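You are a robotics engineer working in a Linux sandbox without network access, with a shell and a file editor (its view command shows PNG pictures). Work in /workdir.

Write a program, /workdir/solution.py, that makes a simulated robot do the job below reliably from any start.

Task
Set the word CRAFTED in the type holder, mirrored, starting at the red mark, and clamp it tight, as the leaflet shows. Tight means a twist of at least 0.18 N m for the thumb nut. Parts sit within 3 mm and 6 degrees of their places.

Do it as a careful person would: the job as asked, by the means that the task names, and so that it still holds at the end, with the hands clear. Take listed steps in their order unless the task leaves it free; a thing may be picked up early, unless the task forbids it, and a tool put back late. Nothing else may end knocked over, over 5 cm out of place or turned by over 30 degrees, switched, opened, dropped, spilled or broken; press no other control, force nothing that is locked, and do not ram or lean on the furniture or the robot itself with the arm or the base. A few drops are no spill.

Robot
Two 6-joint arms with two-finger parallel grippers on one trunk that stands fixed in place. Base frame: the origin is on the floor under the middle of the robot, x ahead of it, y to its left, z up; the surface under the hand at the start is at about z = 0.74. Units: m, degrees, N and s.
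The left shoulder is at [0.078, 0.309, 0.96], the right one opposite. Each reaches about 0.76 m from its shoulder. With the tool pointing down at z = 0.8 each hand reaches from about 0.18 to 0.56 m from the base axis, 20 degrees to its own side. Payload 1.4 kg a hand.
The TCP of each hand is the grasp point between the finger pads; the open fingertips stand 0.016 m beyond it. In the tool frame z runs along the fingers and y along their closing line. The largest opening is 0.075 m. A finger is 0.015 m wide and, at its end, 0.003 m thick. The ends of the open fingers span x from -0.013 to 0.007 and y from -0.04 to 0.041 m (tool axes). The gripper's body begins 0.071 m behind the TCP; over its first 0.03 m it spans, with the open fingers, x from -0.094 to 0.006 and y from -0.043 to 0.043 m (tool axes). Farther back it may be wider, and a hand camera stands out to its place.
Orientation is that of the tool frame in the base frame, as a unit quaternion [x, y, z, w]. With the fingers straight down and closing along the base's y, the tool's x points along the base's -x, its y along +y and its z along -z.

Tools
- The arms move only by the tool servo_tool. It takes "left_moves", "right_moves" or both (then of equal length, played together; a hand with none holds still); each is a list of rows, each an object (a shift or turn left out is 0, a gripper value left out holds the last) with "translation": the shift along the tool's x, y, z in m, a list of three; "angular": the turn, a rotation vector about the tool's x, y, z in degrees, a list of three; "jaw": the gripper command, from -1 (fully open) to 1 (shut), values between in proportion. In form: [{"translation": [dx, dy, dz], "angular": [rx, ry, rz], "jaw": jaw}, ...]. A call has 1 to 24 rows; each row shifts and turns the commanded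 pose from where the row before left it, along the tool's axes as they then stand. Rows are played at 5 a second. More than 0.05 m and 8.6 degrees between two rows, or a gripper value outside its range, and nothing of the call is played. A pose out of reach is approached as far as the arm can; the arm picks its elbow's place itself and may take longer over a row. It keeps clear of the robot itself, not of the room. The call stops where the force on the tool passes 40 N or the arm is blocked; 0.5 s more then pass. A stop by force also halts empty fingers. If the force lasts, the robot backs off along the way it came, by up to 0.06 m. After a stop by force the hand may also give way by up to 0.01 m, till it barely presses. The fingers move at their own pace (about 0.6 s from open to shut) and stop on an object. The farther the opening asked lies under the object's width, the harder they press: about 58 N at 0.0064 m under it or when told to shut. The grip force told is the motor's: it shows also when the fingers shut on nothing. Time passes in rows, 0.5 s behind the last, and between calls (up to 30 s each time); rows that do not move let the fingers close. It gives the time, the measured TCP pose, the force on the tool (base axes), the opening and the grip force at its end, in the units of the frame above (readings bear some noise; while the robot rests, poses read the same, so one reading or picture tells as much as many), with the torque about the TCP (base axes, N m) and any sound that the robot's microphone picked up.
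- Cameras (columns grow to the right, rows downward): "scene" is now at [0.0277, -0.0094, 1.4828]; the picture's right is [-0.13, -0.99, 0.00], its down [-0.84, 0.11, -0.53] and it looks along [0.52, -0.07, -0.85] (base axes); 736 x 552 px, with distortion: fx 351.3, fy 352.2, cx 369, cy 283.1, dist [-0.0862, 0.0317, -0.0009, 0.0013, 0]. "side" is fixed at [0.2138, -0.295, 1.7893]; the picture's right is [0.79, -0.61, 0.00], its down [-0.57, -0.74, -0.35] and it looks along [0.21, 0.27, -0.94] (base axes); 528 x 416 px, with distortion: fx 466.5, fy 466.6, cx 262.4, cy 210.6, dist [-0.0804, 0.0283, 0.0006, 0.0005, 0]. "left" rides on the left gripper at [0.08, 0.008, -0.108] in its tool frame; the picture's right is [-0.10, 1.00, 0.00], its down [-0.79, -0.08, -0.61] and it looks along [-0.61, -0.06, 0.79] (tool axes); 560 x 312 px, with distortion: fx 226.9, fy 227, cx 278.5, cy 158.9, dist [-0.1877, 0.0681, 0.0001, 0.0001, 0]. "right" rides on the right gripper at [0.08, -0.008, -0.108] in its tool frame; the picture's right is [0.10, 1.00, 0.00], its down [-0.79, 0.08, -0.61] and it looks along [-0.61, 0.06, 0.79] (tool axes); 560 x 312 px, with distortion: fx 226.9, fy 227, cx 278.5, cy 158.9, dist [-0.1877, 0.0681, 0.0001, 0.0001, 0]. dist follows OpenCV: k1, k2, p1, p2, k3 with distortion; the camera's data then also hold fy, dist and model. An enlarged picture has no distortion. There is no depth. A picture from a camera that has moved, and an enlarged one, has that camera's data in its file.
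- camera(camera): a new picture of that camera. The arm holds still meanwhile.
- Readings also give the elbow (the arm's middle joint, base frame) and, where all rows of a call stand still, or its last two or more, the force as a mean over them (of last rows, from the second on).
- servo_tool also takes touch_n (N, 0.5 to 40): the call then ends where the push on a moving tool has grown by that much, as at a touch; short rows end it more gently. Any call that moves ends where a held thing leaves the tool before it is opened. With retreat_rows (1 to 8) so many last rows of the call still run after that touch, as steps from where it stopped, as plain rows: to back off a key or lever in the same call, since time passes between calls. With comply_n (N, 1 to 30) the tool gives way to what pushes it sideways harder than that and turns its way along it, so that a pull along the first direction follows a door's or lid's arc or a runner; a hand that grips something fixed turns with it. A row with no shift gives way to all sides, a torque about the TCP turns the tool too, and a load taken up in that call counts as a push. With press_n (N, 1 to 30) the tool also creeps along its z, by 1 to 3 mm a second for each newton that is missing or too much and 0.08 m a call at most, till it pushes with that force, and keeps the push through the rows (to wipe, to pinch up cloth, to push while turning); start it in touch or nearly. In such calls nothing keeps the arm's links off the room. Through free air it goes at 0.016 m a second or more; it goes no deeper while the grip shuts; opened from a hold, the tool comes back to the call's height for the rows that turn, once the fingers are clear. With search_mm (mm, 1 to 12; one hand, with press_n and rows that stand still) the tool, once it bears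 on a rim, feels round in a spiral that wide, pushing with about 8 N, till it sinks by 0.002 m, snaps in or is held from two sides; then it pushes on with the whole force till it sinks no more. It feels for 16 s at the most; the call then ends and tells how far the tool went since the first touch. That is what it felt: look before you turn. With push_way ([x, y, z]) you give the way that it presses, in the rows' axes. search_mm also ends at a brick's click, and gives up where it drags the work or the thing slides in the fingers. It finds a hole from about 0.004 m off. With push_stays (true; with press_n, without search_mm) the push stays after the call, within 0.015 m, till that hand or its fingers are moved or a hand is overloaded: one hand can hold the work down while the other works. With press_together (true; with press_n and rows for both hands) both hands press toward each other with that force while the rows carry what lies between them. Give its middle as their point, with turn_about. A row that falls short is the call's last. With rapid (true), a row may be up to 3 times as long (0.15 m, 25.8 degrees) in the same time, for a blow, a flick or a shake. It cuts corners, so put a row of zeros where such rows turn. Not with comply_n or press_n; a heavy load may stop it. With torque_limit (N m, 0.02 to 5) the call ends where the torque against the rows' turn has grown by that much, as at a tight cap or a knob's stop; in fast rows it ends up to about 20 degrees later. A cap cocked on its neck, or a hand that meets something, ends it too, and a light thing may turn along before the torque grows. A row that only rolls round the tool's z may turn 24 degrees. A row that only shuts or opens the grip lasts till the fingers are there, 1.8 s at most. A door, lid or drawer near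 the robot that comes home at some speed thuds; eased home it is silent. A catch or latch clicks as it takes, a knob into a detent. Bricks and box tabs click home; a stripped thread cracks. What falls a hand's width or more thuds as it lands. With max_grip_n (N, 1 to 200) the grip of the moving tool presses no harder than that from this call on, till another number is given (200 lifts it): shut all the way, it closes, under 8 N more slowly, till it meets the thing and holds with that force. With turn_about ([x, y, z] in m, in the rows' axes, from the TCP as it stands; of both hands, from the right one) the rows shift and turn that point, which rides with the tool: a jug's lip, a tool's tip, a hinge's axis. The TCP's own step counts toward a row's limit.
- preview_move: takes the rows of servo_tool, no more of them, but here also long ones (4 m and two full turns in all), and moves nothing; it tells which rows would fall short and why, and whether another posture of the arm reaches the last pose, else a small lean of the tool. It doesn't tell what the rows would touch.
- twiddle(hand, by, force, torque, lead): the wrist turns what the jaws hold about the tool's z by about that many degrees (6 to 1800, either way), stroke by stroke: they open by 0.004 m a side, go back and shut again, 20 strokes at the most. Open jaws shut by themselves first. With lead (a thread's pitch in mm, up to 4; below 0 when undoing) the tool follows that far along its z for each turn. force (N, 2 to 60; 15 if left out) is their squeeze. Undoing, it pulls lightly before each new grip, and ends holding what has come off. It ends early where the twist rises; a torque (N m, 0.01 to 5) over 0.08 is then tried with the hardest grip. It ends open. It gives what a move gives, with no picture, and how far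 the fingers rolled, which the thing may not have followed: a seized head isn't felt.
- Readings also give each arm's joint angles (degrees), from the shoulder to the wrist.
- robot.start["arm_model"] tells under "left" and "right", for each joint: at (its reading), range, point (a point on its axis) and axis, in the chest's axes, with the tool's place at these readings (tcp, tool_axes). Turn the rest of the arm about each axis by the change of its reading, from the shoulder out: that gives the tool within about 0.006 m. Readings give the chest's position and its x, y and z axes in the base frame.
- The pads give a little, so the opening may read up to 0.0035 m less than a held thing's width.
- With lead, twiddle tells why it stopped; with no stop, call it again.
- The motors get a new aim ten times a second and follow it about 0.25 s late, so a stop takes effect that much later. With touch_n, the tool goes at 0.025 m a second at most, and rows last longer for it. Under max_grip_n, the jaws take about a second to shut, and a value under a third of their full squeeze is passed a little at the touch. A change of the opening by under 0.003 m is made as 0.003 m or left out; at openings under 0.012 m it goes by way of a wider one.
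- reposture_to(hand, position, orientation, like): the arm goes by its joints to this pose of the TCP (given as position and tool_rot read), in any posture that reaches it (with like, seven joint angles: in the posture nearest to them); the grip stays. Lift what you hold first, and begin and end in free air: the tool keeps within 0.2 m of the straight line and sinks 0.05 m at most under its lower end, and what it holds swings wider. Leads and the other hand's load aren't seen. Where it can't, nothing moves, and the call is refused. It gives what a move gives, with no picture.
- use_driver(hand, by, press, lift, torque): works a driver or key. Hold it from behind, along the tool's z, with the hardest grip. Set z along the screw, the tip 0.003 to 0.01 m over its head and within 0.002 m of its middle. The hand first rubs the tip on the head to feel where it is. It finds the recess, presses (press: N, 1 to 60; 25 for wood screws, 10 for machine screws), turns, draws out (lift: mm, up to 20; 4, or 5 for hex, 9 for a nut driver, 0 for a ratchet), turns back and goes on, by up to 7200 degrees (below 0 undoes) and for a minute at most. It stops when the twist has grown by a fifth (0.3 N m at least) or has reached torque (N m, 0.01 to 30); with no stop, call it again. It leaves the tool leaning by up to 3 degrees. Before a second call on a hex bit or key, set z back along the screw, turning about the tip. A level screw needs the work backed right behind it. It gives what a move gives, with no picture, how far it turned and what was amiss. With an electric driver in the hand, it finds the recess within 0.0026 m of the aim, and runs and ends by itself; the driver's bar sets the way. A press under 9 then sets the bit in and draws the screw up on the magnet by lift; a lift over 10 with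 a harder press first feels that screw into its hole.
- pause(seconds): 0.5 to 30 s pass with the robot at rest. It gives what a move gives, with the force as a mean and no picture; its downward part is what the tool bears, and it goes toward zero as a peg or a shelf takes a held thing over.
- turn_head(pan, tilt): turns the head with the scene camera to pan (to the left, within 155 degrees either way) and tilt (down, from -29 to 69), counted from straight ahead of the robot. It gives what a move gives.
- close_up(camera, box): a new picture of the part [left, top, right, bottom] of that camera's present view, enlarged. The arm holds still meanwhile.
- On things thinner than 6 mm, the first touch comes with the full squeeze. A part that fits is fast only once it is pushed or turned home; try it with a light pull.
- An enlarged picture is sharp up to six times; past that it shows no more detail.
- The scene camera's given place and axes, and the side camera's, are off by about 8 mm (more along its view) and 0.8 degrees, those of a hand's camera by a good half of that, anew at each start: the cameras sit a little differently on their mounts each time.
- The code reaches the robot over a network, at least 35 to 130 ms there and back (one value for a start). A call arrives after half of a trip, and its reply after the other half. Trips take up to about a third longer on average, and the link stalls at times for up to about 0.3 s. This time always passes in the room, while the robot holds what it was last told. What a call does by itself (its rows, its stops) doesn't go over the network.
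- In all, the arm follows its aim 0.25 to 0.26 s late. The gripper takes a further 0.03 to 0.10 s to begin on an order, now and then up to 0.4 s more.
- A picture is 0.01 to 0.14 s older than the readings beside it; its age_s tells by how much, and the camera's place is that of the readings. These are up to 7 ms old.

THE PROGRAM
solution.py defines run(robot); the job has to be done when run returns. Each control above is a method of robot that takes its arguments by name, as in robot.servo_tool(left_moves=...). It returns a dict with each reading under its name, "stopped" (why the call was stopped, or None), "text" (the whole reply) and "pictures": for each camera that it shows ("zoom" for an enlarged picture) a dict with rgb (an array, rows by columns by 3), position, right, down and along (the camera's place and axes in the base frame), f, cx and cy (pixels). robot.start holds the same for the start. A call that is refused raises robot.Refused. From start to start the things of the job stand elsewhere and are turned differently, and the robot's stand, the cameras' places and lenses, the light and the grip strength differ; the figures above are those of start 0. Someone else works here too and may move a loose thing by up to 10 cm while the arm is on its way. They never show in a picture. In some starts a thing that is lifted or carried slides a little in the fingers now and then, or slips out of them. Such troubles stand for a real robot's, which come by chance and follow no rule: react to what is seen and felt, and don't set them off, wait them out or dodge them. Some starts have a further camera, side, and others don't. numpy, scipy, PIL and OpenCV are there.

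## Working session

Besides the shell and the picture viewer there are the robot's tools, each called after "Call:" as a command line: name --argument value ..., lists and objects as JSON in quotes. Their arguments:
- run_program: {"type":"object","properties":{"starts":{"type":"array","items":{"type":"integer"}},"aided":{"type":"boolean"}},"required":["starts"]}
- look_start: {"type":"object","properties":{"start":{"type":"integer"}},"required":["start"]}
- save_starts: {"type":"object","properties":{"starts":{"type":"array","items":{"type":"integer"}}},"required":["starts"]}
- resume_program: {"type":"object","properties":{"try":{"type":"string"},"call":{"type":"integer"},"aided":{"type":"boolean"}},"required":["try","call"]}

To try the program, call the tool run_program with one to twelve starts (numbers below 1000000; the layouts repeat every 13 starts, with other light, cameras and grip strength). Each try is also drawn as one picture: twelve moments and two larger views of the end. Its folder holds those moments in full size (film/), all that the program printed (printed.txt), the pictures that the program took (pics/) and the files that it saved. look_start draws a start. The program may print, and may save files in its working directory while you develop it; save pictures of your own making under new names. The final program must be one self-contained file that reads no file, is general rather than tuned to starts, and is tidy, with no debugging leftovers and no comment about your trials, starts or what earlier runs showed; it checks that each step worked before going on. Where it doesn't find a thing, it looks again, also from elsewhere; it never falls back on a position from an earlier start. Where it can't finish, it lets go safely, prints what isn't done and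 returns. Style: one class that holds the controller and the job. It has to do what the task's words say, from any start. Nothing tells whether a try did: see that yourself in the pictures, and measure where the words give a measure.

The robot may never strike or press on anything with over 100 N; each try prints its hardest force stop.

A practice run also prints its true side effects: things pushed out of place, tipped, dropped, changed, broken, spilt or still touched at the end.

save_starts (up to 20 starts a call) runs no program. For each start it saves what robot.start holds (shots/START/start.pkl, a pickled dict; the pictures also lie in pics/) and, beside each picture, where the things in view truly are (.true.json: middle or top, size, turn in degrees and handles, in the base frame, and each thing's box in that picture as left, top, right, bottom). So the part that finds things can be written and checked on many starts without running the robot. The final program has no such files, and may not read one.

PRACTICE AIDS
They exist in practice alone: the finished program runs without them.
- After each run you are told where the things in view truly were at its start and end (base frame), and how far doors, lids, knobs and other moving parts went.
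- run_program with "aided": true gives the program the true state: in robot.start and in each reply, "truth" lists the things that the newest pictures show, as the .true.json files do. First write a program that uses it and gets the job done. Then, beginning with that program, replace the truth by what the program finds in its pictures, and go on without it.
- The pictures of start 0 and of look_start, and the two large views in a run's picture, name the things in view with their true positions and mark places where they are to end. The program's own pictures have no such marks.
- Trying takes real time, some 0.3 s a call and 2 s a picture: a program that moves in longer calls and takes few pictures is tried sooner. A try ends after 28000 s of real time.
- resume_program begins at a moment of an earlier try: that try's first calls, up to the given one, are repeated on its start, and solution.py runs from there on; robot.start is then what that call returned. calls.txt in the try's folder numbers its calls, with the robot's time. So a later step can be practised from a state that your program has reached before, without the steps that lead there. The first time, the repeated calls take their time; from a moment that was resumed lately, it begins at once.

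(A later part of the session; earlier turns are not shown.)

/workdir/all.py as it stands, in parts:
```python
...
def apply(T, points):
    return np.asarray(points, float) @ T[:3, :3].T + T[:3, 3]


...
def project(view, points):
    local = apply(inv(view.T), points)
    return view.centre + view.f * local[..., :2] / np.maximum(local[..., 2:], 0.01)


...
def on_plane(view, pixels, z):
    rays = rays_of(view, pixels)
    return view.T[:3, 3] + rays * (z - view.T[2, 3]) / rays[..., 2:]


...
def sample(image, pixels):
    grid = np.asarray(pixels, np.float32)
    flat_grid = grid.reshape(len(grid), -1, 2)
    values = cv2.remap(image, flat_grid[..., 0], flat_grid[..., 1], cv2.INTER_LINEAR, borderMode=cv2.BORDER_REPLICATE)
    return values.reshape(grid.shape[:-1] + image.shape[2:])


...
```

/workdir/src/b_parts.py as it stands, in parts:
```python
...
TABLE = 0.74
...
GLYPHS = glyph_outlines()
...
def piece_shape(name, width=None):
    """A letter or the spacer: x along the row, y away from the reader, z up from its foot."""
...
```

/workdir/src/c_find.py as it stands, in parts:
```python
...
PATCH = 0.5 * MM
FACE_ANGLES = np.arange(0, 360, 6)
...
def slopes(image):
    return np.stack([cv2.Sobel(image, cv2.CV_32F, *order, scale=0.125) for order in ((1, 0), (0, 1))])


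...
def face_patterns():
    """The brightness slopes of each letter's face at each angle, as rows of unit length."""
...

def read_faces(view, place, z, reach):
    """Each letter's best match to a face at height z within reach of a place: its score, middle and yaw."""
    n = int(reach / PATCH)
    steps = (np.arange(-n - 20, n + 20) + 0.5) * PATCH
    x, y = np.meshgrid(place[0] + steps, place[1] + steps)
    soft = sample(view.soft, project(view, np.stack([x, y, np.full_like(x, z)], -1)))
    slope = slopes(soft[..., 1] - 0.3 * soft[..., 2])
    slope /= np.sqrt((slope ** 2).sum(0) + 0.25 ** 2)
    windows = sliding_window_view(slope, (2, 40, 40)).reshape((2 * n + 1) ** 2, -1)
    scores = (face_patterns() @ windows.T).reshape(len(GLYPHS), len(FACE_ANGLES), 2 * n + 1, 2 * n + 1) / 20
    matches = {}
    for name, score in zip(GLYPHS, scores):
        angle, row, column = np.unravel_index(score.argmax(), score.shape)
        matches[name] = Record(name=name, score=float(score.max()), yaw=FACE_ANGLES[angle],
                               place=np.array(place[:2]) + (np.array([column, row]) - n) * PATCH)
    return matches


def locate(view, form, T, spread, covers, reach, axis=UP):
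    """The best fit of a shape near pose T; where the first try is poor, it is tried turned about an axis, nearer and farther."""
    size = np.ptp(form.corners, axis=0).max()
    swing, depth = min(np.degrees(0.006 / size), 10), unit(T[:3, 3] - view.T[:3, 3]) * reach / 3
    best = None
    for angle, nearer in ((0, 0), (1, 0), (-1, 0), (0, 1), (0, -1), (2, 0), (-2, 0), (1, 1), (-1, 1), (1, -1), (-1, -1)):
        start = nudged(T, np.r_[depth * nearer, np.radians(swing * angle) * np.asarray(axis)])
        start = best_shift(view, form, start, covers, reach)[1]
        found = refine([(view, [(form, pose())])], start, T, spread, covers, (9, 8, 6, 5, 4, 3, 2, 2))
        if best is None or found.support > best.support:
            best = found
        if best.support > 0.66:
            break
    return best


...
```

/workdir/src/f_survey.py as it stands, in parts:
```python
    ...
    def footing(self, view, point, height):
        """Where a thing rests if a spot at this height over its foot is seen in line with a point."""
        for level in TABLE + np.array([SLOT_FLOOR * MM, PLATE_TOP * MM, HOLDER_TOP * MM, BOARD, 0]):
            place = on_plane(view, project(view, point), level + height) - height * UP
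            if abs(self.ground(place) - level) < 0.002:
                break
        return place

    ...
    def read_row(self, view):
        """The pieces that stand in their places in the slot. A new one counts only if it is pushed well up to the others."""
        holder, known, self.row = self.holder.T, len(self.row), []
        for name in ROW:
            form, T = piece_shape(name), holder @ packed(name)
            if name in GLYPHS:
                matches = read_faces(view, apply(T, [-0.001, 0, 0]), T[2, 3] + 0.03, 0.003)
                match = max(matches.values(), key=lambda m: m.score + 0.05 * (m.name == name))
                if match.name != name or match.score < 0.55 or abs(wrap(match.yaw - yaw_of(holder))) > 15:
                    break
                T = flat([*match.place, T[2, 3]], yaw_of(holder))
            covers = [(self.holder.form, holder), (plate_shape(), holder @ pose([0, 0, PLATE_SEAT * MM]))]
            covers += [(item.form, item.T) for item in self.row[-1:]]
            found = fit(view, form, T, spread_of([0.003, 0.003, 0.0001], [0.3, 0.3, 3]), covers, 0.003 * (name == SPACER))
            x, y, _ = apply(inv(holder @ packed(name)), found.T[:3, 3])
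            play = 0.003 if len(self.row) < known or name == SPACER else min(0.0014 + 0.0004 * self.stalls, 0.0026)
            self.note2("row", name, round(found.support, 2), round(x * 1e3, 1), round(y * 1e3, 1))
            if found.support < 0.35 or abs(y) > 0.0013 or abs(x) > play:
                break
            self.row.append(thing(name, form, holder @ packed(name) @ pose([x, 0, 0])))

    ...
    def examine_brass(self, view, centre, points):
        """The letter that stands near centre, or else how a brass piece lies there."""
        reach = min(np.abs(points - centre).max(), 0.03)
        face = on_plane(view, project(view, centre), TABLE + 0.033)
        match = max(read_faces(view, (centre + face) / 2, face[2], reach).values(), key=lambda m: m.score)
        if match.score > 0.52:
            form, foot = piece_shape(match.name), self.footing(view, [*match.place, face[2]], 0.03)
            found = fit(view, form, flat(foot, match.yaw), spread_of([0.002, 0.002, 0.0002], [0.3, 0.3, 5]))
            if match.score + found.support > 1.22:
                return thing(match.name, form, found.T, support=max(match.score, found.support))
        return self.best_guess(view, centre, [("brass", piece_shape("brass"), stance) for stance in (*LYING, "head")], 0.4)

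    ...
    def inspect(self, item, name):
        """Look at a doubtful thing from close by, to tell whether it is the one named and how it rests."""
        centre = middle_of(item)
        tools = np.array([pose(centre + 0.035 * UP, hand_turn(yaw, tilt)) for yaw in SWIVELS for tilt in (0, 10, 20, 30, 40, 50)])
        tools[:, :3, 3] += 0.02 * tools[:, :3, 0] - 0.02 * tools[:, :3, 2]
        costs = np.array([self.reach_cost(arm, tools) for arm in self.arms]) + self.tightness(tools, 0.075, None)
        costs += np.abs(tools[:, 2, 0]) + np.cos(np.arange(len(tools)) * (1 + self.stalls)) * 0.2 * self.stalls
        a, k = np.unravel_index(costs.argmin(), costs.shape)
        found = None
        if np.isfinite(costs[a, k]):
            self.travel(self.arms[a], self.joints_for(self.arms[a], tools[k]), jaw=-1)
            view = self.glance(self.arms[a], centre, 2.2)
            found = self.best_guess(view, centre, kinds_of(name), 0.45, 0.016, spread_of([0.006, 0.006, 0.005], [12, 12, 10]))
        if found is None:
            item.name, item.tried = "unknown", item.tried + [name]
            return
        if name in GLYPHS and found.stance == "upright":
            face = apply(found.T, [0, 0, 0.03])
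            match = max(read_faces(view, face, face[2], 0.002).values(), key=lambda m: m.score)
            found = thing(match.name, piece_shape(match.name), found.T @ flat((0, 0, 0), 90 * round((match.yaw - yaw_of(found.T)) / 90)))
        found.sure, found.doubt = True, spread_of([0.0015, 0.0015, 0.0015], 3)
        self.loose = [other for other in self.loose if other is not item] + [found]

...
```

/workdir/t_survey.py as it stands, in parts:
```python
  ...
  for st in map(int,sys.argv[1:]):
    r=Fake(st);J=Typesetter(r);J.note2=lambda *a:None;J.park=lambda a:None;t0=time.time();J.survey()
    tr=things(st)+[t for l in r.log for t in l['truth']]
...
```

```bash
cd /workdir && python3 - <<'E'
s=open('/workdir/src/f_survey.py').read()
s=s.replace('''        reach = min(np.abs(points - centre).max(), 0.03)
        face = on_plane(view, project(view, centre), TABLE + 0.033)
        match = max(read_faces(view, (centre + face) / 2, face[2], reach).values(), key=lambda m: m.score)
        if match.score > 0.52:
            form, foot = piece_shape(match.name), self.footing(view, [*match.place, face[2]], 0.03)
''','''        level = TABLE + 0.033
        match = read_face(view, read_face(view, centre, level, min(np.abs(points - centre).max(), 0.03)).place, level, 0.008)
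        if match.score > 0.52:
            form, foot = piece_shape(match.name), self.footing(view, [*match.place, level], 0.03)
''')
s=s.replace('''                matches = read_faces(view, apply(T, [-0.001, 0, 0]), T[2, 3] + 0.03, 0.003)
                match = max(matches.values(), key=lambda m: m.score + 0.05 * (m.name == name))
''','''                match = read_face(view, apply(T, [-0.001, 0, 0]), T[2, 3] + 0.03, 0.004, name)
''')
s=s.replace("match = max(read_faces(view, face, face[2], 0.002).values(), key=lambda m: m.score)","match = read_face(view, face, face[2], 0.004)")
open('/workdir/src/f_survey.py','w').write(s)
s=open('/workdir/src/c_find.py').read()
a=s.index("def read_faces");b=s.index("def locate")
s=s[:a]+'''def read_face(view, place, z, reach, expected=None):
    """The letter that best matches a face at height z within reach of a place, with its score, middle and yaw."""
    n = int(reach / PATCH)
    steps = (np.arange(-n - 20, n + 20) + 0.5) * PATCH
    x, y = np.meshgrid(place[0] + steps, place[1] + steps)
    soft = sample(view.soft, project(view, np.stack([x, y, np.full_like(x, z)], -1)))
    slope = slopes(soft[..., 1] - 0.3 * soft[..., 2])
    slope /= np.sqrt((slope ** 2).sum(0) + 0.25 ** 2)
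    windows = sliding_window_view(slope, (2, 40, 40)).reshape((2 * n + 1) ** 2, -1)
    scores = (face_patterns() @ windows.T).reshape(len(GLYPHS), len(FACE_ANGLES), 2 * n + 1, 2 * n + 1) / 20
    name, score = max(zip(GLYPHS, scores), key=lambda pair: pair[1].max() + 0.05 * (pair[0] == expected))
    angle, row, column = np.unravel_index(score.argmax(), score.shape)
    return Record(name=name, score=float(score.max()), yaw=FACE_ANGLES[angle], place=np.array(place[:2]) + (np.array([column, row]) - n) * PATCH)


'''+s[b:]
open('/workdir/src/c_find.py','w').write(s)
for f in ('t_survey.py','t_plan.py'):
    s=open(f).read()
    s=s.replace("J.park=lambda a:None;","J.park=lambda a:(setattr(a,'read',np.array([40*a.outward,-5,105,73,0,0])),setattr(a,'parked',True));")
    open(f,'w').write(s)
E
python3 t_survey.py 0 3 5 6 7 8 9 10 11 12
```

```text
0 6 2.6 [  9. -10.] ['l', 'd', 'b', 'b'] holder(-1,0,1,y-0) plate(-1,-1,0,y-0) G(-1,1,-0,y1,s0.98) C(-1,1,-0,y-0,s0.82) D(-1,0,-0,y-0,s1.01) T(-1,0,-0,y1,s0.81) P(-1,1,-0,y0,s0.88) E(-1,1,-0,y-0,s1.00) F(-1,1,-0,y-0,s0.91) A(-1,0,-0,y-1,s0.95) R(-1,1,-0,y-1,s0.97) nut(-1,-1,0,s0.70) nut(-0,-1,1,s0.77) spacer(-0,-1,1,y1,s0.75)
3 7 3.1 [-7. 13.] ['l', 'd', 'b', 'b'] holder(-1,0,1,y-0) plate(-0,-1,0,y-0) brass!c(-2,-1,1,front,t98,93/2.0,s0.80) G!d(-48,9,-0,y-98,s0.99) E(-1,0,-0,y0,s0.93) F(-1,0,-0,y1,s0.82) T(-1,0,-0,y0,s0.76) D(-1,0,-0,y0,s0.94) P(-1,0,-0,y0,s0.88) A(-1,0,-0,y-1,s0.96) R(-1,-0,-0,y-0,s1.00) nut(-1,-1,0,s0.72) spacer(-1,-0,0,y-1,s0.72) nut(-0,-1,0,s0.78)
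5 6 3.4 [6. 8.] ['l', 'd', 'b', 'b'] holder(-1,0,1,y1) plate(1,0,0,y1) brass!e(-6,0,1,side,t90,134/-5.0,s0.69) G(-4,1,-0,y0,s1.01) C(-5,2,-0,y1,s0.85) F(-4,2,-0,y0,s0.92) D(-3,2,-0,y0,s1.05) P(-4,2,-0,y1,s0.90) A(-3,0,-0,y1,s0.97) R(-5,2,-0,y-0,s1.03) T(-3,1,-0,y-0,s0.75) nut(-1,0,0,s0.60) nut(1,-1,1,s0.73) spacer(3,-1,1,y1,s0.73)
6 6 3.4 [-4.  1.] ['l', 'd', 'b', 'b'] holder(-1,0,1,y-0) plate(-2,-0,-0,y0) brass!t(-1,1,0,side,t90,-108/-155.0,s0.75) G(-1,1,-0,y-0,s0.97) A(-2,0,-0,y0,s0.92) E(-1,1,-0,y0,s0.92) R(-1,1,-0,y0,s1.02) P(-1,1,-0,y-0,s0.88) C(-1,1,-0,y0,s0.93) D(-1,2,-0,y-0,s1.02) F(-1,0,-0,y-0,s0.88) nut(-2,0,0,s0.57) nut(-2,-0,0,s0.75) spacer(-2,0,1,y0,s0.79)
7 7 3.3 [-5.  5.] ['l', 'd', 'b', 'b'] holder(-1,0,1,y-0) plate(-3,-1,-0,y0) G(-1,1,-0,y-0,s0.96) brass!t(-0,0,1,front,t98,-85/-174.0,s0.68) A(-0,1,-0,y-0,s0.91) E(0,0,-0,y-0,s0.90) C(0,0,-0,y-0,s0.83) P(-0,1,-0,y-0,s0.89) R(0,0,-0,y-0,s1.01) D(-0,-0,-0,y0,s1.04) F(-1,-0,-0,y0,s0.88) nut(-2,0,0,s0.74) nut(-3,-0,0,s0.78) spacer(-2,-1,1,y1,s0.74)
8 6 2.8 [ 5. 13.] ['l', 'd', 'b', 'b'] holder(-1,0,1,y-0) plate(-2,-1,0,y-0) G(0,0,-0,y-1,s0.96) brass!r(1,-0,-1,side,t90,6/-173.0,s0.74) D(0,-0,-0,y-1,s1.06) P(1,1,-0,y-1,s0.89) T(0,0,-0,y-1,s0.85) E(1,2,-0,y-0,s1.02) C(1,1,-0,y-0,s0.83) F(-0,-0,-0,y-0,s0.91) A(-0,1,-0,y-1,s0.96) nut(-2,1,0,s0.58) nut(-3,-1,1,s0.77) spacer(-2,0,1,y-0,s0.70)
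9 7 4.1 [14.  4.] ['l', 'd', 'b', 'b'] holder(-1,0,1,y-0) plate(-3,-0,-0,y-1) G(1,0,-0,y-1,s1.00) brass!a(3,4,-2,side,t98,12/103.0,s0.52) R(1,0,-0,y-0,s0.92) C(2,1,-0,y-0,s0.92) D(1,0,-0,y-1,s1.00) P(1,1,-0,y-1,s0.87) T(1,0,-0,y-1,s0.80) E(2,3,-0,y-1,s1.02) F(-1,-1,-0,y-0,s0.91) nut(-2,1,0,s0.52) spacer(-3,-0,1,y-1,s0.72) nut(-2,-0,1,s0.77)
10 6 3.0 [10. -5.] ['l', 'd', 'b', 'b'] holder(-1,-0,1,y1) plate(5,1,-0,y2) G(-8,1,-0,y1,s1.00) T(-6,2,-0,y1,s0.76) A(-6,-1,-0,y1,s0.99) P(-8,0,-0,y1,s0.91) brass!r(-21,1,6,head,t98,114/-80.0,s0.64) C(-10,1,-0,y0,s0.93) F(-2,2,-0,y1,s0.89) E(-10,-1,-0,y1,s1.02) D(-8,4,-0,y2,s1.05) nut(0,-3,0,s0.55) nut(5,-2,1,s0.74) spacer(1,3,1,y1,s0.75)
11 8 4.1 [ -0. -11.] ['l', 'd', 'b', 'b'] holder(-1,-0,1,y-0) plate(-3,1,-0,y-0) brass!c(1,5,0,side,t90,62/80.0,s0.75) G(-0,2,-0,y0,s0.98) E(-1,2,-0,y0,s0.96) A(-1,1,-0,y1,s0.93) P(-1,2,-0,y0,s0.89) R(1,3,-0,y1,s0.94) T(-0,2,-0,y0,s0.79) D(1,3,-0,y0,s1.02) F(-1,0,-0,y-1,s0.90) nut(-2,-0,0,s0.68) nut(-2,1,0,s0.74) spacer(-1,2,1,y3,s0.76)
12 8 4.2 [-10.   1.] ['l', 'd', 'b', 'b'] holder(-1,0,1,y-0) plate(-2,-1,0,y-0) E(2,1,-0,y-0,s1.02) C(1,1,-0,y-0,s0.90) G!p(53,4,-0,y176,s1.00) P(0,1,-0,y-1,s0.89) A(-0,1,-0,y-0,s0.96) T(0,1,-0,y-1,s0.78) R(2,-0,-0,y-0,s1.01) D(2,-0,-0,y-0,s1.03) F(0,-0,-0,y-1,s0.88) nut(-2,-2,-3,s0.48) nut(-3,-0,0,s0.79) spacer(-1,1,1,y0,s0.69)
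```

```bash
cd /workdir && ls -la . src && wc -l src/* && cat mk.sh && cat src/a_geom.py src/b_parts.py
```

```text
.:
total 65940
drwxr-xr-x  8 agent agent     4096 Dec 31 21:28 .
drwxr-xr-x 22 root  root      4096 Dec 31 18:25 ..
drwxr-xr-x  2 agent agent     4096 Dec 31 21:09 __pycache__
-rw-r--r--  1 agent agent    84263 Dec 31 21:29 all.py
-rw-r--r--  1 agent agent    97664 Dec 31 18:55 arm.pkl
-rw-r--r--  1 agent agent     4665 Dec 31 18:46 base0.py
-rw-r--r--  1 agent agent     3023 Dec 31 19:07 dev.py
-rw-r--r--  1 agent agent     1269 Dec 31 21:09 exp.py
-rw-r--r--  1 agent agent 67097979 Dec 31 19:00 gl.pkl
-rw-r--r--  1 agent agent     1082 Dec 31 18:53 he.pkl
-rw-r--r--  1 agent agent     1551 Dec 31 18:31 kin0.py
-rw-r--r--  1 agent agent     2119 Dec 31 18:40 m1.py
-rw-r--r--  1 agent agent     2904 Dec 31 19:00 m2.py
-rw-r--r--  1 agent agent     2025 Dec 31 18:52 m3.py
-rw-r--r--  1 agent agent     1545 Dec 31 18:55 m4.py
-rw-r--r--  1 agent agent     2828 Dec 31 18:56 m5.py
-rw-r--r--  1 agent agent     2554 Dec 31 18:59 m6.py
-rw-r--r--  1 agent agent     1228 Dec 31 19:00 m7.py
-rw-r--r--  1 agent agent     1498 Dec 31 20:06 m8.py
-rw-r--r--  1 agent agent     1514 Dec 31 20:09 m9.py
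-rwxr-xr-x  1 agent agent      103 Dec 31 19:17 mk.sh
-rw-r--r--  1 agent agent      671 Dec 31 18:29 mont.py
drwxr-xr-x  2 agent agent     4096 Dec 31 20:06 pics
-rw-r--r--  1 agent agent     1213 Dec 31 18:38 plot.py
drwxr-xr-x 31 agent agent     4096 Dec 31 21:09 runs
drwxr-xr-x 17 agent agent     4096 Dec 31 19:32 shots
-rw-r--r--  1 agent agent    82971 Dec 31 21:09 solution.py
drwxr-xr-x  2 agent agent     4096 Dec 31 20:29 src
drwxr-xr-x  3 agent agent     4096 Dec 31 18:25 start0
-rw-r--r--  1 agent agent      384 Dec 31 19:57 t1.py
-rw-r--r--  1 agent agent     1134 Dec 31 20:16 t2.py
-rw-r--r--  1 agent agent     1994 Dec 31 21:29 t_plan.py
-rw-r--r--  1 agent agent     2549 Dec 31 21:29 t_survey.py
-rw-r--r--  1 agent agent      595 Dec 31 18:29 tru.py
-rw-r--r--  1 agent agent      247 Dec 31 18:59 v1.py
-rw-r--r--  1 agent agent      551 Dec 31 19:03 v2.py
-rw-r--r--  1 agent agent      670 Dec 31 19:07 v3.py
-rw-r--r--  1 agent agent     1279 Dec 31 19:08 v4.py
-rw-r--r--  1 agent agent      801 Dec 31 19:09 v5.py
-rw-r--r--  1 agent agent      684 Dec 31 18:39 vw.py

src:
total 116
drwxr-xr-x 2 agent agent  4096 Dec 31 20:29 .
drwxr-xr-x 8 agent agent  4096 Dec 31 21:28 ..
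-rw-r--r-- 1 agent agent 13274 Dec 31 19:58 a_geom.py
-rw-r--r-- 1 agent agent  5732 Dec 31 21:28 b_parts.py
-rw-r--r-- 1 agent agent  9060 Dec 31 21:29 c_find.py
-rw-r--r-- 1 agent agent  9823 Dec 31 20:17 d_arm.py
-rw-r--r-- 1 agent agent 15230 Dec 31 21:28 e_job.py
-rw-r--r-- 1 agent agent 17193 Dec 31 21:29 f_survey.py
-rw-r--r-- 1 agent agent  6359 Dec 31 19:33 g_plan.py
-rw-r--r-- 1 agent agent  7592 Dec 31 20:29 h_hands.py
-rw-r--r-- 1 agent agent  4807 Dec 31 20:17 z_dev.py
  304 src/a_geom.py
  107 src/b_parts.py
  177 src/c_find.py
  188 src/d_arm.py
  290 src/e_job.py
  269 src/f_survey.py
  100 src/g_plan.py
  136 src/h_hands.py
  102 src/z_dev.py
 1673 total
#!/bin/sh
cat src/[a-y]_*.py src/z_dev.py ${1:-exp.py} > solution.py
python3 -m py_compile solution.py
from functools import cache, lru_cache
from types import SimpleNamespace as Record

import cv2
import numpy as np
from numpy.lib.stride_tricks import sliding_window_view
from scipy.linalg import block_diag
from scipy.ndimage import gaussian_filter1d
from scipy.spatial import ConvexHull
from scipy.spatial.transform import Rotation

MM = 0.001
UP = np.array([0.0, 0.0, 1.0])


# ---------------------------------------------------------------- poses

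def pose(p=(0, 0, 0), R=None):
    T = np.eye(4)
    T[:3, 3] = p
    if R is not None:
        T[:3, :3] = R
    return T


def turn(axis, degrees):
    axis = np.eye(3)["xyz".index(axis)] if isinstance(axis, str) else unit(axis)
    return Rotation.from_rotvec(axis * np.radians(degrees)).as_matrix()


def flat(p, yaw):
    return pose(p, turn("z", yaw))


def inv(T):
    return pose(-T[:3, :3].T @ T[:3, 3], T[:3, :3].T)


def apply(T, points):
    return np.asarray(points, float) @ T[:3, :3].T + T[:3, 3]


def shifted(T, by):
    return pose(by) @ T


def unit(v):
    v = np.asarray(v, float)
    return v / np.maximum(np.linalg.norm(v, axis=-1, keepdims=True), 1e-12)


def wrap(degrees, period=360.0):
    return (degrees + period / 2) % period - period / 2


def heading(v):
    return float(np.degrees(np.arctan2(v[1], v[0])))


def yaw_of(T):
    return heading(T[:3, 0])


def lean_of(T):
    return float(np.degrees(np.arccos(np.clip(T[2, 2], -1, 1))))


def rotvec(R):
    return Rotation.from_matrix(R).as_rotvec()


def gap(A, B):
    """Shift (m) and turn (rad), in the base axes, that lead from pose A to pose B."""
    return np.r_[B[:3, 3] - A[:3, 3], rotvec(B[:3, :3] @ A[:3, :3].T)]


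def nudged(T, twist):
    return pose(T[:3, 3] + twist[:3], Rotation.from_rotvec(twist[3:]).as_matrix() @ T[:3, :3])


def apart(A, B):
    """Distance in the table's plane between two poses or points."""
    a, b = (np.asarray(v)[:2, 3] if np.ndim(v) == 2 else np.asarray(v)[:2] for v in (A, B))
    return float(np.linalg.norm(a - b))


# ---------------------------------------------------------------- shapes

def slab(x0, x1, y0, y1, z):
    return [(x, y, z) for x in (x0, x1) for y in (y0, y1)]


def box(x0, x1, y0, y1, z0, z1):
    return slab(x0, x1, y0, y1, z0) + slab(x0, x1, y0, y1, z1)


def ring(x, y, z, r, n=24):
    return [(x + r * np.cos(a), y + r * np.sin(a), z) for a in np.arange(n) * 2 * np.pi / n]


def loop(points):
    return [(p, q) for p, q in zip(points, list(points[1:]) + [points[0]])]


def planes_of(corners):
    return np.unique(ConvexHull(np.array(corners, float)).equations.round(6), axis=0) * [1, 1, 1, MM]


def shape(solids, marks=(), step=1.0, tones=None, creases=True, veils=()):
    """A rigid thing made of convex solids (corner lists, mm), with points sampled on its edges.

    Marks are further lines on its surface, veils are solids that only hide what lies behind them.
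    Solids of one tone show no edge where they are flush.
    """
    lines = []
    for corners in solids:
        hull = ConvexHull(np.array(corners, float))
        for i, others in enumerate(hull.neighbors):
            for k, j in enumerate(others):
                if i < j and hull.equations[i, :3] @ hull.equations[j, :3] < 0.9999:
                    lines.append((*hull.points[np.delete(hull.simplices[i], k)], False))
    lines += [(np.array(p, float), np.array(q, float), True) for p, q in marks]
    points, tangents, marked = [], [], []
    for p, q, mark in lines:
        n = int(round(np.linalg.norm(q - p) / step + 0.2 * mark))
        points += [p + (q - p) * (i + 0.5) / n for i in range(n)]
        tangents += [unit(q - p)] * n
        marked += [mark] * n
    hulls = [planes_of(corners) for corners in [*solids, *veils]]
    corners = np.concatenate([np.array(c, float) for c in [*solids, *veils]]) * MM
    return Record(hulls=hulls, tones=tones or [0] * len(hulls), corners=corners, creases=creases,
                  points=np.array(points) * MM, tangents=np.array(tangents), marked=np.array(marked))


def joined(parts):
    """One shape out of several (shape, pose) parts."""
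    hulls = [planes @ inv(T) for form, T in parts for planes in form.hulls]
    tones = [tone + 10 * k for k, (form, _) in enumerate(parts) for tone in form.tones]
    columns = zip(*[(apply(T, form.corners), apply(T, form.points), form.tangents @ T[:3, :3].T, form.marked) for form, T in parts])
    corners, points, tangents, marked = map(np.concatenate, columns)
    return Record(hulls=hulls, tones=tones, corners=corners, creases=True, points=points, tangents=tangents, marked=marked)


def cast(form, T, origin, rays, margin=0.0):
    """Distance, surface normal and tone where each ray first meets the shape."""
    origin, rays = apply(inv(T), origin), rays @ T[:3, :3]
    depth, normal, tone = np.full(len(rays), np.inf), np.zeros((len(rays), 3)), np.full(len(rays), -1)
    for planes, colour in zip(form.hulls, form.tones):
        slope = rays @ planes[:, :3].T
        slope[np.abs(slope) < 1e-9] = 1e-9
        t = -(planes[:, :3] @ origin + planes[:, 3] - margin) / slope
        entries = np.where(slope < 0, t, -np.inf)
        enter, leave = entries.max(1), np.where(slope > 0, t, np.inf).min(1)
        hit = (enter < leave) & (enter > 0) & (enter < depth)
        depth[hit], normal[hit], tone[hit] = enter[hit], planes[entries.argmax(1)[hit], :3], colour
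    return depth, normal, tone


# ---------------------------------------------------------------- pictures

def camera_pose(picture):
    axes = np.column_stack([picture[k] for k in ("right", "down", "along")])
    return pose(picture["position"], Rotation.from_matrix(axes).as_matrix())


def view_of(picture, T):
    """An enlarged picture (no distortion) taken from camera pose T."""
    rgb = np.asarray(picture["rgb"], np.float32)
    soft = cv2.GaussianBlur(np.sqrt(rgb + 6), (0, 0), 0.9)
    gx, gy = (cv2.Sobel(soft, cv2.CV_32F, *order, scale=0.125) for order in ((1, 0), (0, 1)))
    grain = float(np.median(np.sqrt((gx ** 2).sum(2))))
    return Record(rgb=rgb, soft=soft, gx=gx, gy=gy, grain=grain, T=T, f=float(picture["f"]),
                  centre=np.array([picture["cx"], picture["cy"]], float), size=np.array(rgb.shape[1::-1]))


def project(view, points):
    local = apply(inv(view.T), points)
    return view.centre + view.f * local[..., :2] / np.maximum(local[..., 2:], 0.01)


def rays_of(view, pixels):
    xy = (np.asarray(pixels, float) - view.centre) / view.f
    return unit(np.concatenate([xy, np.ones_like(xy[..., :1])], -1)) @ view.T[:3, :3].T


def on_plane(view, pixels, z):
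    rays = rays_of(view, pixels)
    return view.T[:3, 3] + rays * (z - view.T[2, 3]) / rays[..., 2:]


def inside(view, pixels, border=2):
    return np.all((pixels > border) & (pixels < view.size - 1 - border), -1)


def sample(image, pixels):
    grid = np.asarray(pixels, np.float32)
    flat_grid = grid.reshape(len(grid), -1, 2)
    values = cv2.remap(image, flat_grid[..., 0], flat_grid[..., 1], cv2.INTER_LINEAR, borderMode=cv2.BORDER_REPLICATE)
    return values.reshape(grid.shape[:-1] + image.shape[2:])


def edge_pixels(view, T, points, tangents):
    """Pixels of a shape's edge points, and the edges' normals in the picture."""
    world = apply(T, points)
    pixels = project(view, world)
    along = unit(project(view, world + 1e-4 * tangents @ T[:3, :3].T) - pixels)
    return world, pixels, along[:, ::-1] * [-1, 1]


def visible_edges(view, form, T, covers=()):
    """Indices of the edge points that show in the view; covers are (shape, pose) pairs that may hide them."""
    world, pixels, normals = edge_pixels(view, T, form.points, form.tangents)
    keep = np.flatnonzero(inside(view, pixels, 4) & (apply(inv(view.T), world)[:, 2] > 0.03))
    eye = view.T[:3, 3]
    pixels, normals, distance = pixels[keep], normals[keep], np.linalg.norm(world[keep] - eye, axis=1)
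    straight = rays_of(view, pixels)
    shows = cast(form, T, eye, straight, -0.03 * MM)[0] > distance - 0.3 * MM
    for other, place in covers:
        shows &= cast(other, place, eye, straight, 0.6 * MM)[0] > distance - 2 * MM
    (d1, n1, t1), (d2, n2, t2) = (cast(form, T, eye, rays_of(view, pixels + s * normals)) for s in (-0.6, 0.6))
    step = np.abs(np.minimum(d1, 9) - np.minimum(d2, 9)) > 1.5 * MM + 6 * distance / view.f
    differs = (t1 != t2) | form.creases & (((n1 * n2).sum(1) < 0.87) & (t1 >= 0) | step)
    return keep[shows & (differs | form.marked[keep])]


def edge_strength(view, pixels, normals):
    """From 0 to 1: how clearly the picture has an edge of that direction at each pixel."""
    gx, gy = sample(view.gx, pixels), sample(view.gy, pixels)
    nx, ny = (normals[:, k].reshape((-1,) + (1,) * (gx.ndim - 1)) for k in (0, 1))
    across, along = ((gx * nx + gy * ny) ** 2).sum(-1), ((gy * nx - gx * ny) ** 2).sum(-1)
    return across / (across + 6 * along + (3.5 * view.grain + 0.04) ** 2) * inside(view, pixels, 1)


def best_shift(view, form, T, covers, reach):
    """Slide the shape's edges over the picture by up to reach (m); gives the score and the moved pose."""
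    chosen = visible_edges(view, form, T, covers)
    if len(chosen) < 12:
        return 0.0, T
    chosen = chosen[::len(chosen) // 250 + 1]
    world, pixels, normals = edge_pixels(view, T, form.points[chosen], form.tangents[chosen])
    scale = np.median(apply(inv(view.T), world)[:, 2]) / view.f
    radius = reach / scale
    offsets = np.linspace(-radius, radius, 2 * min(int(radius / 1.5) + 1, 40) + 1)
    grid = np.stack(np.meshgrid(offsets, offsets), -1)
    score = edge_strength(view, pixels[:, None, None] + grid, normals).mean(0)
    score = cv2.GaussianBlur(score.astype(np.float32), (0, 0), 0.8) * (1 - 0.08 * (grid ** 2).sum(-1) / radius ** 2)
    best = np.unravel_index(score.argmax(), score.shape)
    return float(score[best]), shifted(T, view.T[:3, :2] @ grid[best] * scale)


def edge_offsets(view, pixels, normals, reach):
    """For each edge point, how far along its normal the picture's edge lies, and how clear it is."""
    steps = np.arange(-reach - 1, reach + 1.1, 0.5)
    along = normals[:, ::-1] * [1, -1]
    line = pixels[:, None] + normals[:, None] * steps[:, None]
    profile = sum(sample(view.soft, line + k * along[:, None]) for k in (-2, 0, 2)) / 3
    slope = np.linalg.norm(gaussian_filter1d(profile, 0.8, axis=1, order=1, mode="nearest"), axis=2) * 2
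    clear = slope ** 2 / (slope ** 2 + (2.5 * view.grain + 0.03) ** 2)
    peak = (slope[:, 1:-1] >= slope[:, :-2]) & (slope[:, 1:-1] > slope[:, 2:])
    merit = peak * (clear * slope ** 0.3)[:, 1:-1] * np.exp(-0.5 * (steps[1:-1] / (0.6 * reach)) ** 2)
    rows, best = np.arange(len(pixels)), merit.argmax(1) + 1
    before, at, after = (slope[rows, best + k] for k in (-1, 0, 1))
    fine = np.clip(0.5 * (before - after) / np.minimum(before - 2 * at + after, -1e-9), -1, 1)
    return steps[best] + 0.5 * fine, clear[rows, best] * (merit.max(1) > 0)


def refine(sights, T, prior, spread, covers=(), reaches=(8, 6, 4, 3, 2, 2)):
    """Fit a rigid group to the edges in pictures; each sight is a view and its (shape, pose in the group) parts.

    prior is the expected pose and spread its uncertainty: a 6 x 6 covariance of gap(prior, T).
    """
    stiffness = np.linalg.inv(spread)
    support, count, information = 0.0, 0, stiffness
    for round_, reach in enumerate(reaches):
        if round_ % 3 == 0:
            chosen = [(view, form, place, visible_edges(view, form, T @ place, list(covers) + [
                (other, T @ at) for other, at in parts if at is not place])) for view, parts in sights for form, place in parts]
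        rows, offsets, weights = [], [], []
        for view, form, place, index in chosen:
            if len(index):
                world, pixels, normals = edge_pixels(view, T @ place, form.points[index], form.tangents[index])
                offset, clear = edge_offsets(view, pixels, normals, reach)
                depth = apply(inv(view.T), world)[:, 2:]
                pull = np.c_[normals * view.f, -((pixels - view.centre) * normals).sum(1)] / depth @ view.T[:3, :3].T
                rows.append(np.c_[pull, np.cross(world - T[:3, 3], pull)])
                offsets.append(offset)
                weights.append(clear)
        if not rows:
            break
        J, offset, clear = np.concatenate(rows), np.concatenate(offsets), np.concatenate(weights)
        twist, back = np.zeros(6), gap(T, prior)
        for scale in (1.0, 0.6, 0.4, 0.3, 0.3):
            weight = clear / (1 + ((offset - J @ twist) / (scale * reach)) ** 2) ** 2
            weight *= min(1.0, 150 / len(offset)) / (0.35 * reach) ** 2
            information = J.T @ (J * weight[:, None]) + stiffness
            twist = np.linalg.solve(information, J.T @ (weight * offset) + stiffness @ back)
        T = nudged(T, twist)
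        support, count = float((clear * np.exp(-0.5 * ((offset - J @ twist) / 0.8) ** 2)).mean()), len(offset)
    return Record(T=T, support=support, count=count, spread=np.linalg.inv(information))


def spread_of(shift, degrees):
    """Covariance of a pose from its uncertainty in place (m) and in turn, each one number or one for each base axis."""
    return np.diag(np.r_[np.broadcast_to(shift, 3), np.radians(np.broadcast_to(degrees, 3))] ** 2)


# ---------------------------------------------------------------- the parts (mm)

TABLE = 0.74
BOARD, RAILS = 0.006, 0.008
WORD = "CRAFTED"
SPACER = "spacer"
ROW = [*WORD, SPACER]
WIDTHS = {"C": 14.7, "R": 15.1, "A": 16.7, "F": 12.1, "T": 14.3, "E": 12.6, "D": 15.8, "P": 13.4, "G": 16.1,
          SPACER: 12.0, "brass": 14.5}
HOLDER_END, HOLDER_TOP, SLOT_END, SLOT_FLOOR, STUD_AT, STUD_TOP = 115.15, 21.5, 58.1, 10.0, 97.2, 36.0
PLATE_SEAT, PLATE_TOP, THREAD_START, NUT_HEIGHT = 22.0, 26.0, 32.0, 11.0


def bend(x, y, rx, ry, start, end, n=9):
    """Points on a slightly squared ellipse."""
    angles = np.radians(np.linspace(start, end, n))
    c, s = np.cos(angles), np.sin(angles)
    r = (np.abs(c) ** 2.25 + np.abs(s) ** 2.25) ** (-1 / 2.25)
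    return list(zip(x + rx * r * c, y + ry * r * s))


def glyph_outlines():
    """The raised faces as they look from above: mirrored. Outlines run anticlockwise, holes clockwise."""
    return {
        "C": [bend(-0.1, 0, 6.2, 6.4, -155, 151, 24) + bend(-0.3, 0, 3.5, 4.3, 146, -150, 18)],
        "G": [bend(0, 0, 7, 6.4, -145, 154, 24) + bend(-0.1, 0, 4.1, 4.3, 150, -135, 18)
              + [(-4.1, -1.8), (-0.6, -1.8), (-0.6, 0.3), (-6.8, 0.3), (-6.8, -3.7)]],
        "R": [[(6.35, -6.3), (6.35, 6.3)] + bend(-1, 2.6, 4.7, 3.7, 90, 248) + [(-6.3, -6.3), (-3, -6.3), (0.3, -1.45), (3.45, -1.45), (3.45, -6.3)],
              [(3.45, 4.15), (3.45, 0.6)] + bend(-0.3, 2.4, 2.4, 1.78, 270, 90, 7)],
        "P": [[(5.5, -6.3), (5.5, 6.3)] + bend(-0.6, 2.22, 4.9, 4.08, 90, 270) + [(2.65, -1.85), (2.65, -6.3)],
              [(2.65, 4.2), (2.65, 0.2)] + bend(-0.1, 2.2, 2.6, 2, 270, 90, 7)],
        "D": [[(6.7, -6.3), (6.7, 6.3)] + bend(0.9, 0, 7.6, 6.3, 90, 270, 13),
              [(3.85, 4.2), (3.85, -4.2)] + bend(0.9, 0, 4.6, 4.2, 270, 90, 11)],
        "A": [[(7.1, -6.3), (1.7, 6.3), (-1.7, 6.3), (-7.1, -6.3), (-4.2, -6.3), (-2.95, -3.1), (2.95, -3.1), (4.2, -6.3)],
              [(2.2, -1.1), (-2.2, -1.1), (0, 4.3)]],
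        "F": [[(4.9, -6.3), (4.9, 6.3), (-4.9, 6.3), (-4.9, 4.2), (2.05, 4.2), (2.05, 0.4), (-4.7, 0.4), (-4.7, -1.7), (2.05, -1.7), (2.05, -6.3)]],
        "E": [[(5.15, -6.3), (5.15, 6.3), (-4.8, 6.3), (-4.8, 4.2), (2.45, 4.2), (2.45, 1.15), (-4.3, 1.15), (-4.3, -0.95), (2.45, -0.95),
               (2.45, -4.2), (-5.15, -4.2), (-5.15, -6.3)]],
        "T": [[(1.45, -6.3), (1.45, 4.2), (5.9, 4.2), (5.9, 6.3), (-5.9, 6.3), (-5.9, 4.2), (-1.45, 4.2), (-1.45, -6.3)]],
    }


GLYPHS = glyph_outlines()


def packed(name):
    """A piece's pose in the holder when the row is pushed up to the red mark."""
    before = sum(WIDTHS[other] for other in ROW[:ROW.index(name)])
    return pose(np.array([SLOT_END - before - WIDTHS[name] / 2, 0, SLOT_FLOOR]) * MM)


@cache
def piece_shape(name, width=None):
    """A letter or the spacer: x along the row, y away from the reader, z up from its foot."""
    x, top = (width or WIDTHS[name]) / 2, 25.0 if name == SPACER else 27.0
    foot = slab(1 - x, x - 1, -9, 9, 0) + box(-x, x, -10, 10, 1, 12)
    body = box(-x, x, -8, 8, 12, top - 0.8) + slab(0.8 - x, x - 0.8, -7.2, 7.2, top)
    outlines = GLYPHS.get(name, [])
    marks = [line for outline in outlines for line in loop([(u, v, 30) for u, v in outline])]
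    veils = [] if name == SPACER else [box(1.4 - x, x - 1.4, -6.2, 6.2, top, 29.6)]
    return shape([foot, body], marks, 0.7, veils=veils)


@cache
def holder_shape():
    """x runs along the slot towards the red mark."""
    solids = [box(-HOLDER_END, HOLDER_END, -30, 30, 2, SLOT_FLOOR)]
    for s in (-1, 1):
        section = ((10.3, SLOT_FLOOR), (10.3, HOLDER_TOP - 1), (11.3, HOLDER_TOP), (30, HOLDER_TOP), (30, SLOT_FLOOR))
        solids += [box(s * SLOT_END, s * HOLDER_END, -30, 30, SLOT_FLOOR, HOLDER_TOP),
                   [(x, s * y, z) for x in (-SLOT_END, SLOT_END) for y, z in section]]
    studs = [ring(x, 0, HOLDER_TOP, 3, 16) + ring(x, 0, STUD_TOP - 0.6, 3, 16) + ring(x, 0, STUD_TOP, 2.4, 16) for x in (-STUD_AT, STUD_AT)]
    seams = loop([(x * HOLDER_END, y * 30, SLOT_FLOOR + 0.4) for x, y in ((-1, -1), (1, -1), (1, 1), (-1, 1))])
    return shape(solids + studs + [box(44, 62, -32, -20.6, 2, 22.6)], seams, 1.5, [0] * 5 + [1, 1, 2])


@cache
def plate_shape():
    solids = [box(-58.9, 58.9, s * 8.85, s * 19, 0.15, 3.85) for s in (-1, 1)]
    outline = [(58.9, -19), (58.9, 19)] + bend(106.7, 13.5, 5.5, 5.5, 0, 90, 5) + bend(106.7, -13.5, 5.5, 5.5, -90, 0, 5)
    solids += [[(s * x, y, z) for x, y in outline for z in (0.15, 3.85)] for s in (-1, 1)]
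    return shape(solids, loop(ring(STUD_AT, 0, 3.9, 3.4, 20)) + loop(ring(-STUD_AT, 0, 3.9, 3.4, 20)), 1.5)


@cache
def nut_shape():
    rings = [ring(0, 0, z, r, 48) for z, r in ((0, 12.4), (0.8, 13.2), (NUT_HEIGHT - 0.8, 13.2), (NUT_HEIGHT, 12.4))]
    return shape([sum(rings, [])], loop(ring(0, 0, NUT_HEIGHT, 4.05, 24)))


@lru_cache(64)
def finger_shape(opening):
    """Both fingers in the tool frame; only their outline near the tips is used for fitting."""
    solids = []
    for s in (-1, 1):
        def section(x, z, inner, outer):
            return [(x, s * (opening / 2 + y), z) for y in (inner, outer)]
        tip = section(4.8, 15, 0.1, 3.1) + section(0, 16.5, 0.1, 3.1) + section(-9.8, 11.65, 0.1, 3.1)
        middle = section(-28.6, -13.7, 0.35, 7.5) + section(6.5, -13.7, 0.35, 7.5)
        root = section(6.5, -30, 4.3, 14.5) + section(-50, -30, 4.3, 14.5)
        solids += [tip + middle, middle + root, root + section(6.5, -71, 5, 25) + section(-90, -71, 5, 25)]
    form = shape(solids, step=0.7, creases=False)
    near = form.points[:, 2] > -29 * MM
    form.points, form.tangents, form.marked = form.points[near], form.tangents[near], form.marked[near]
    return form
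```

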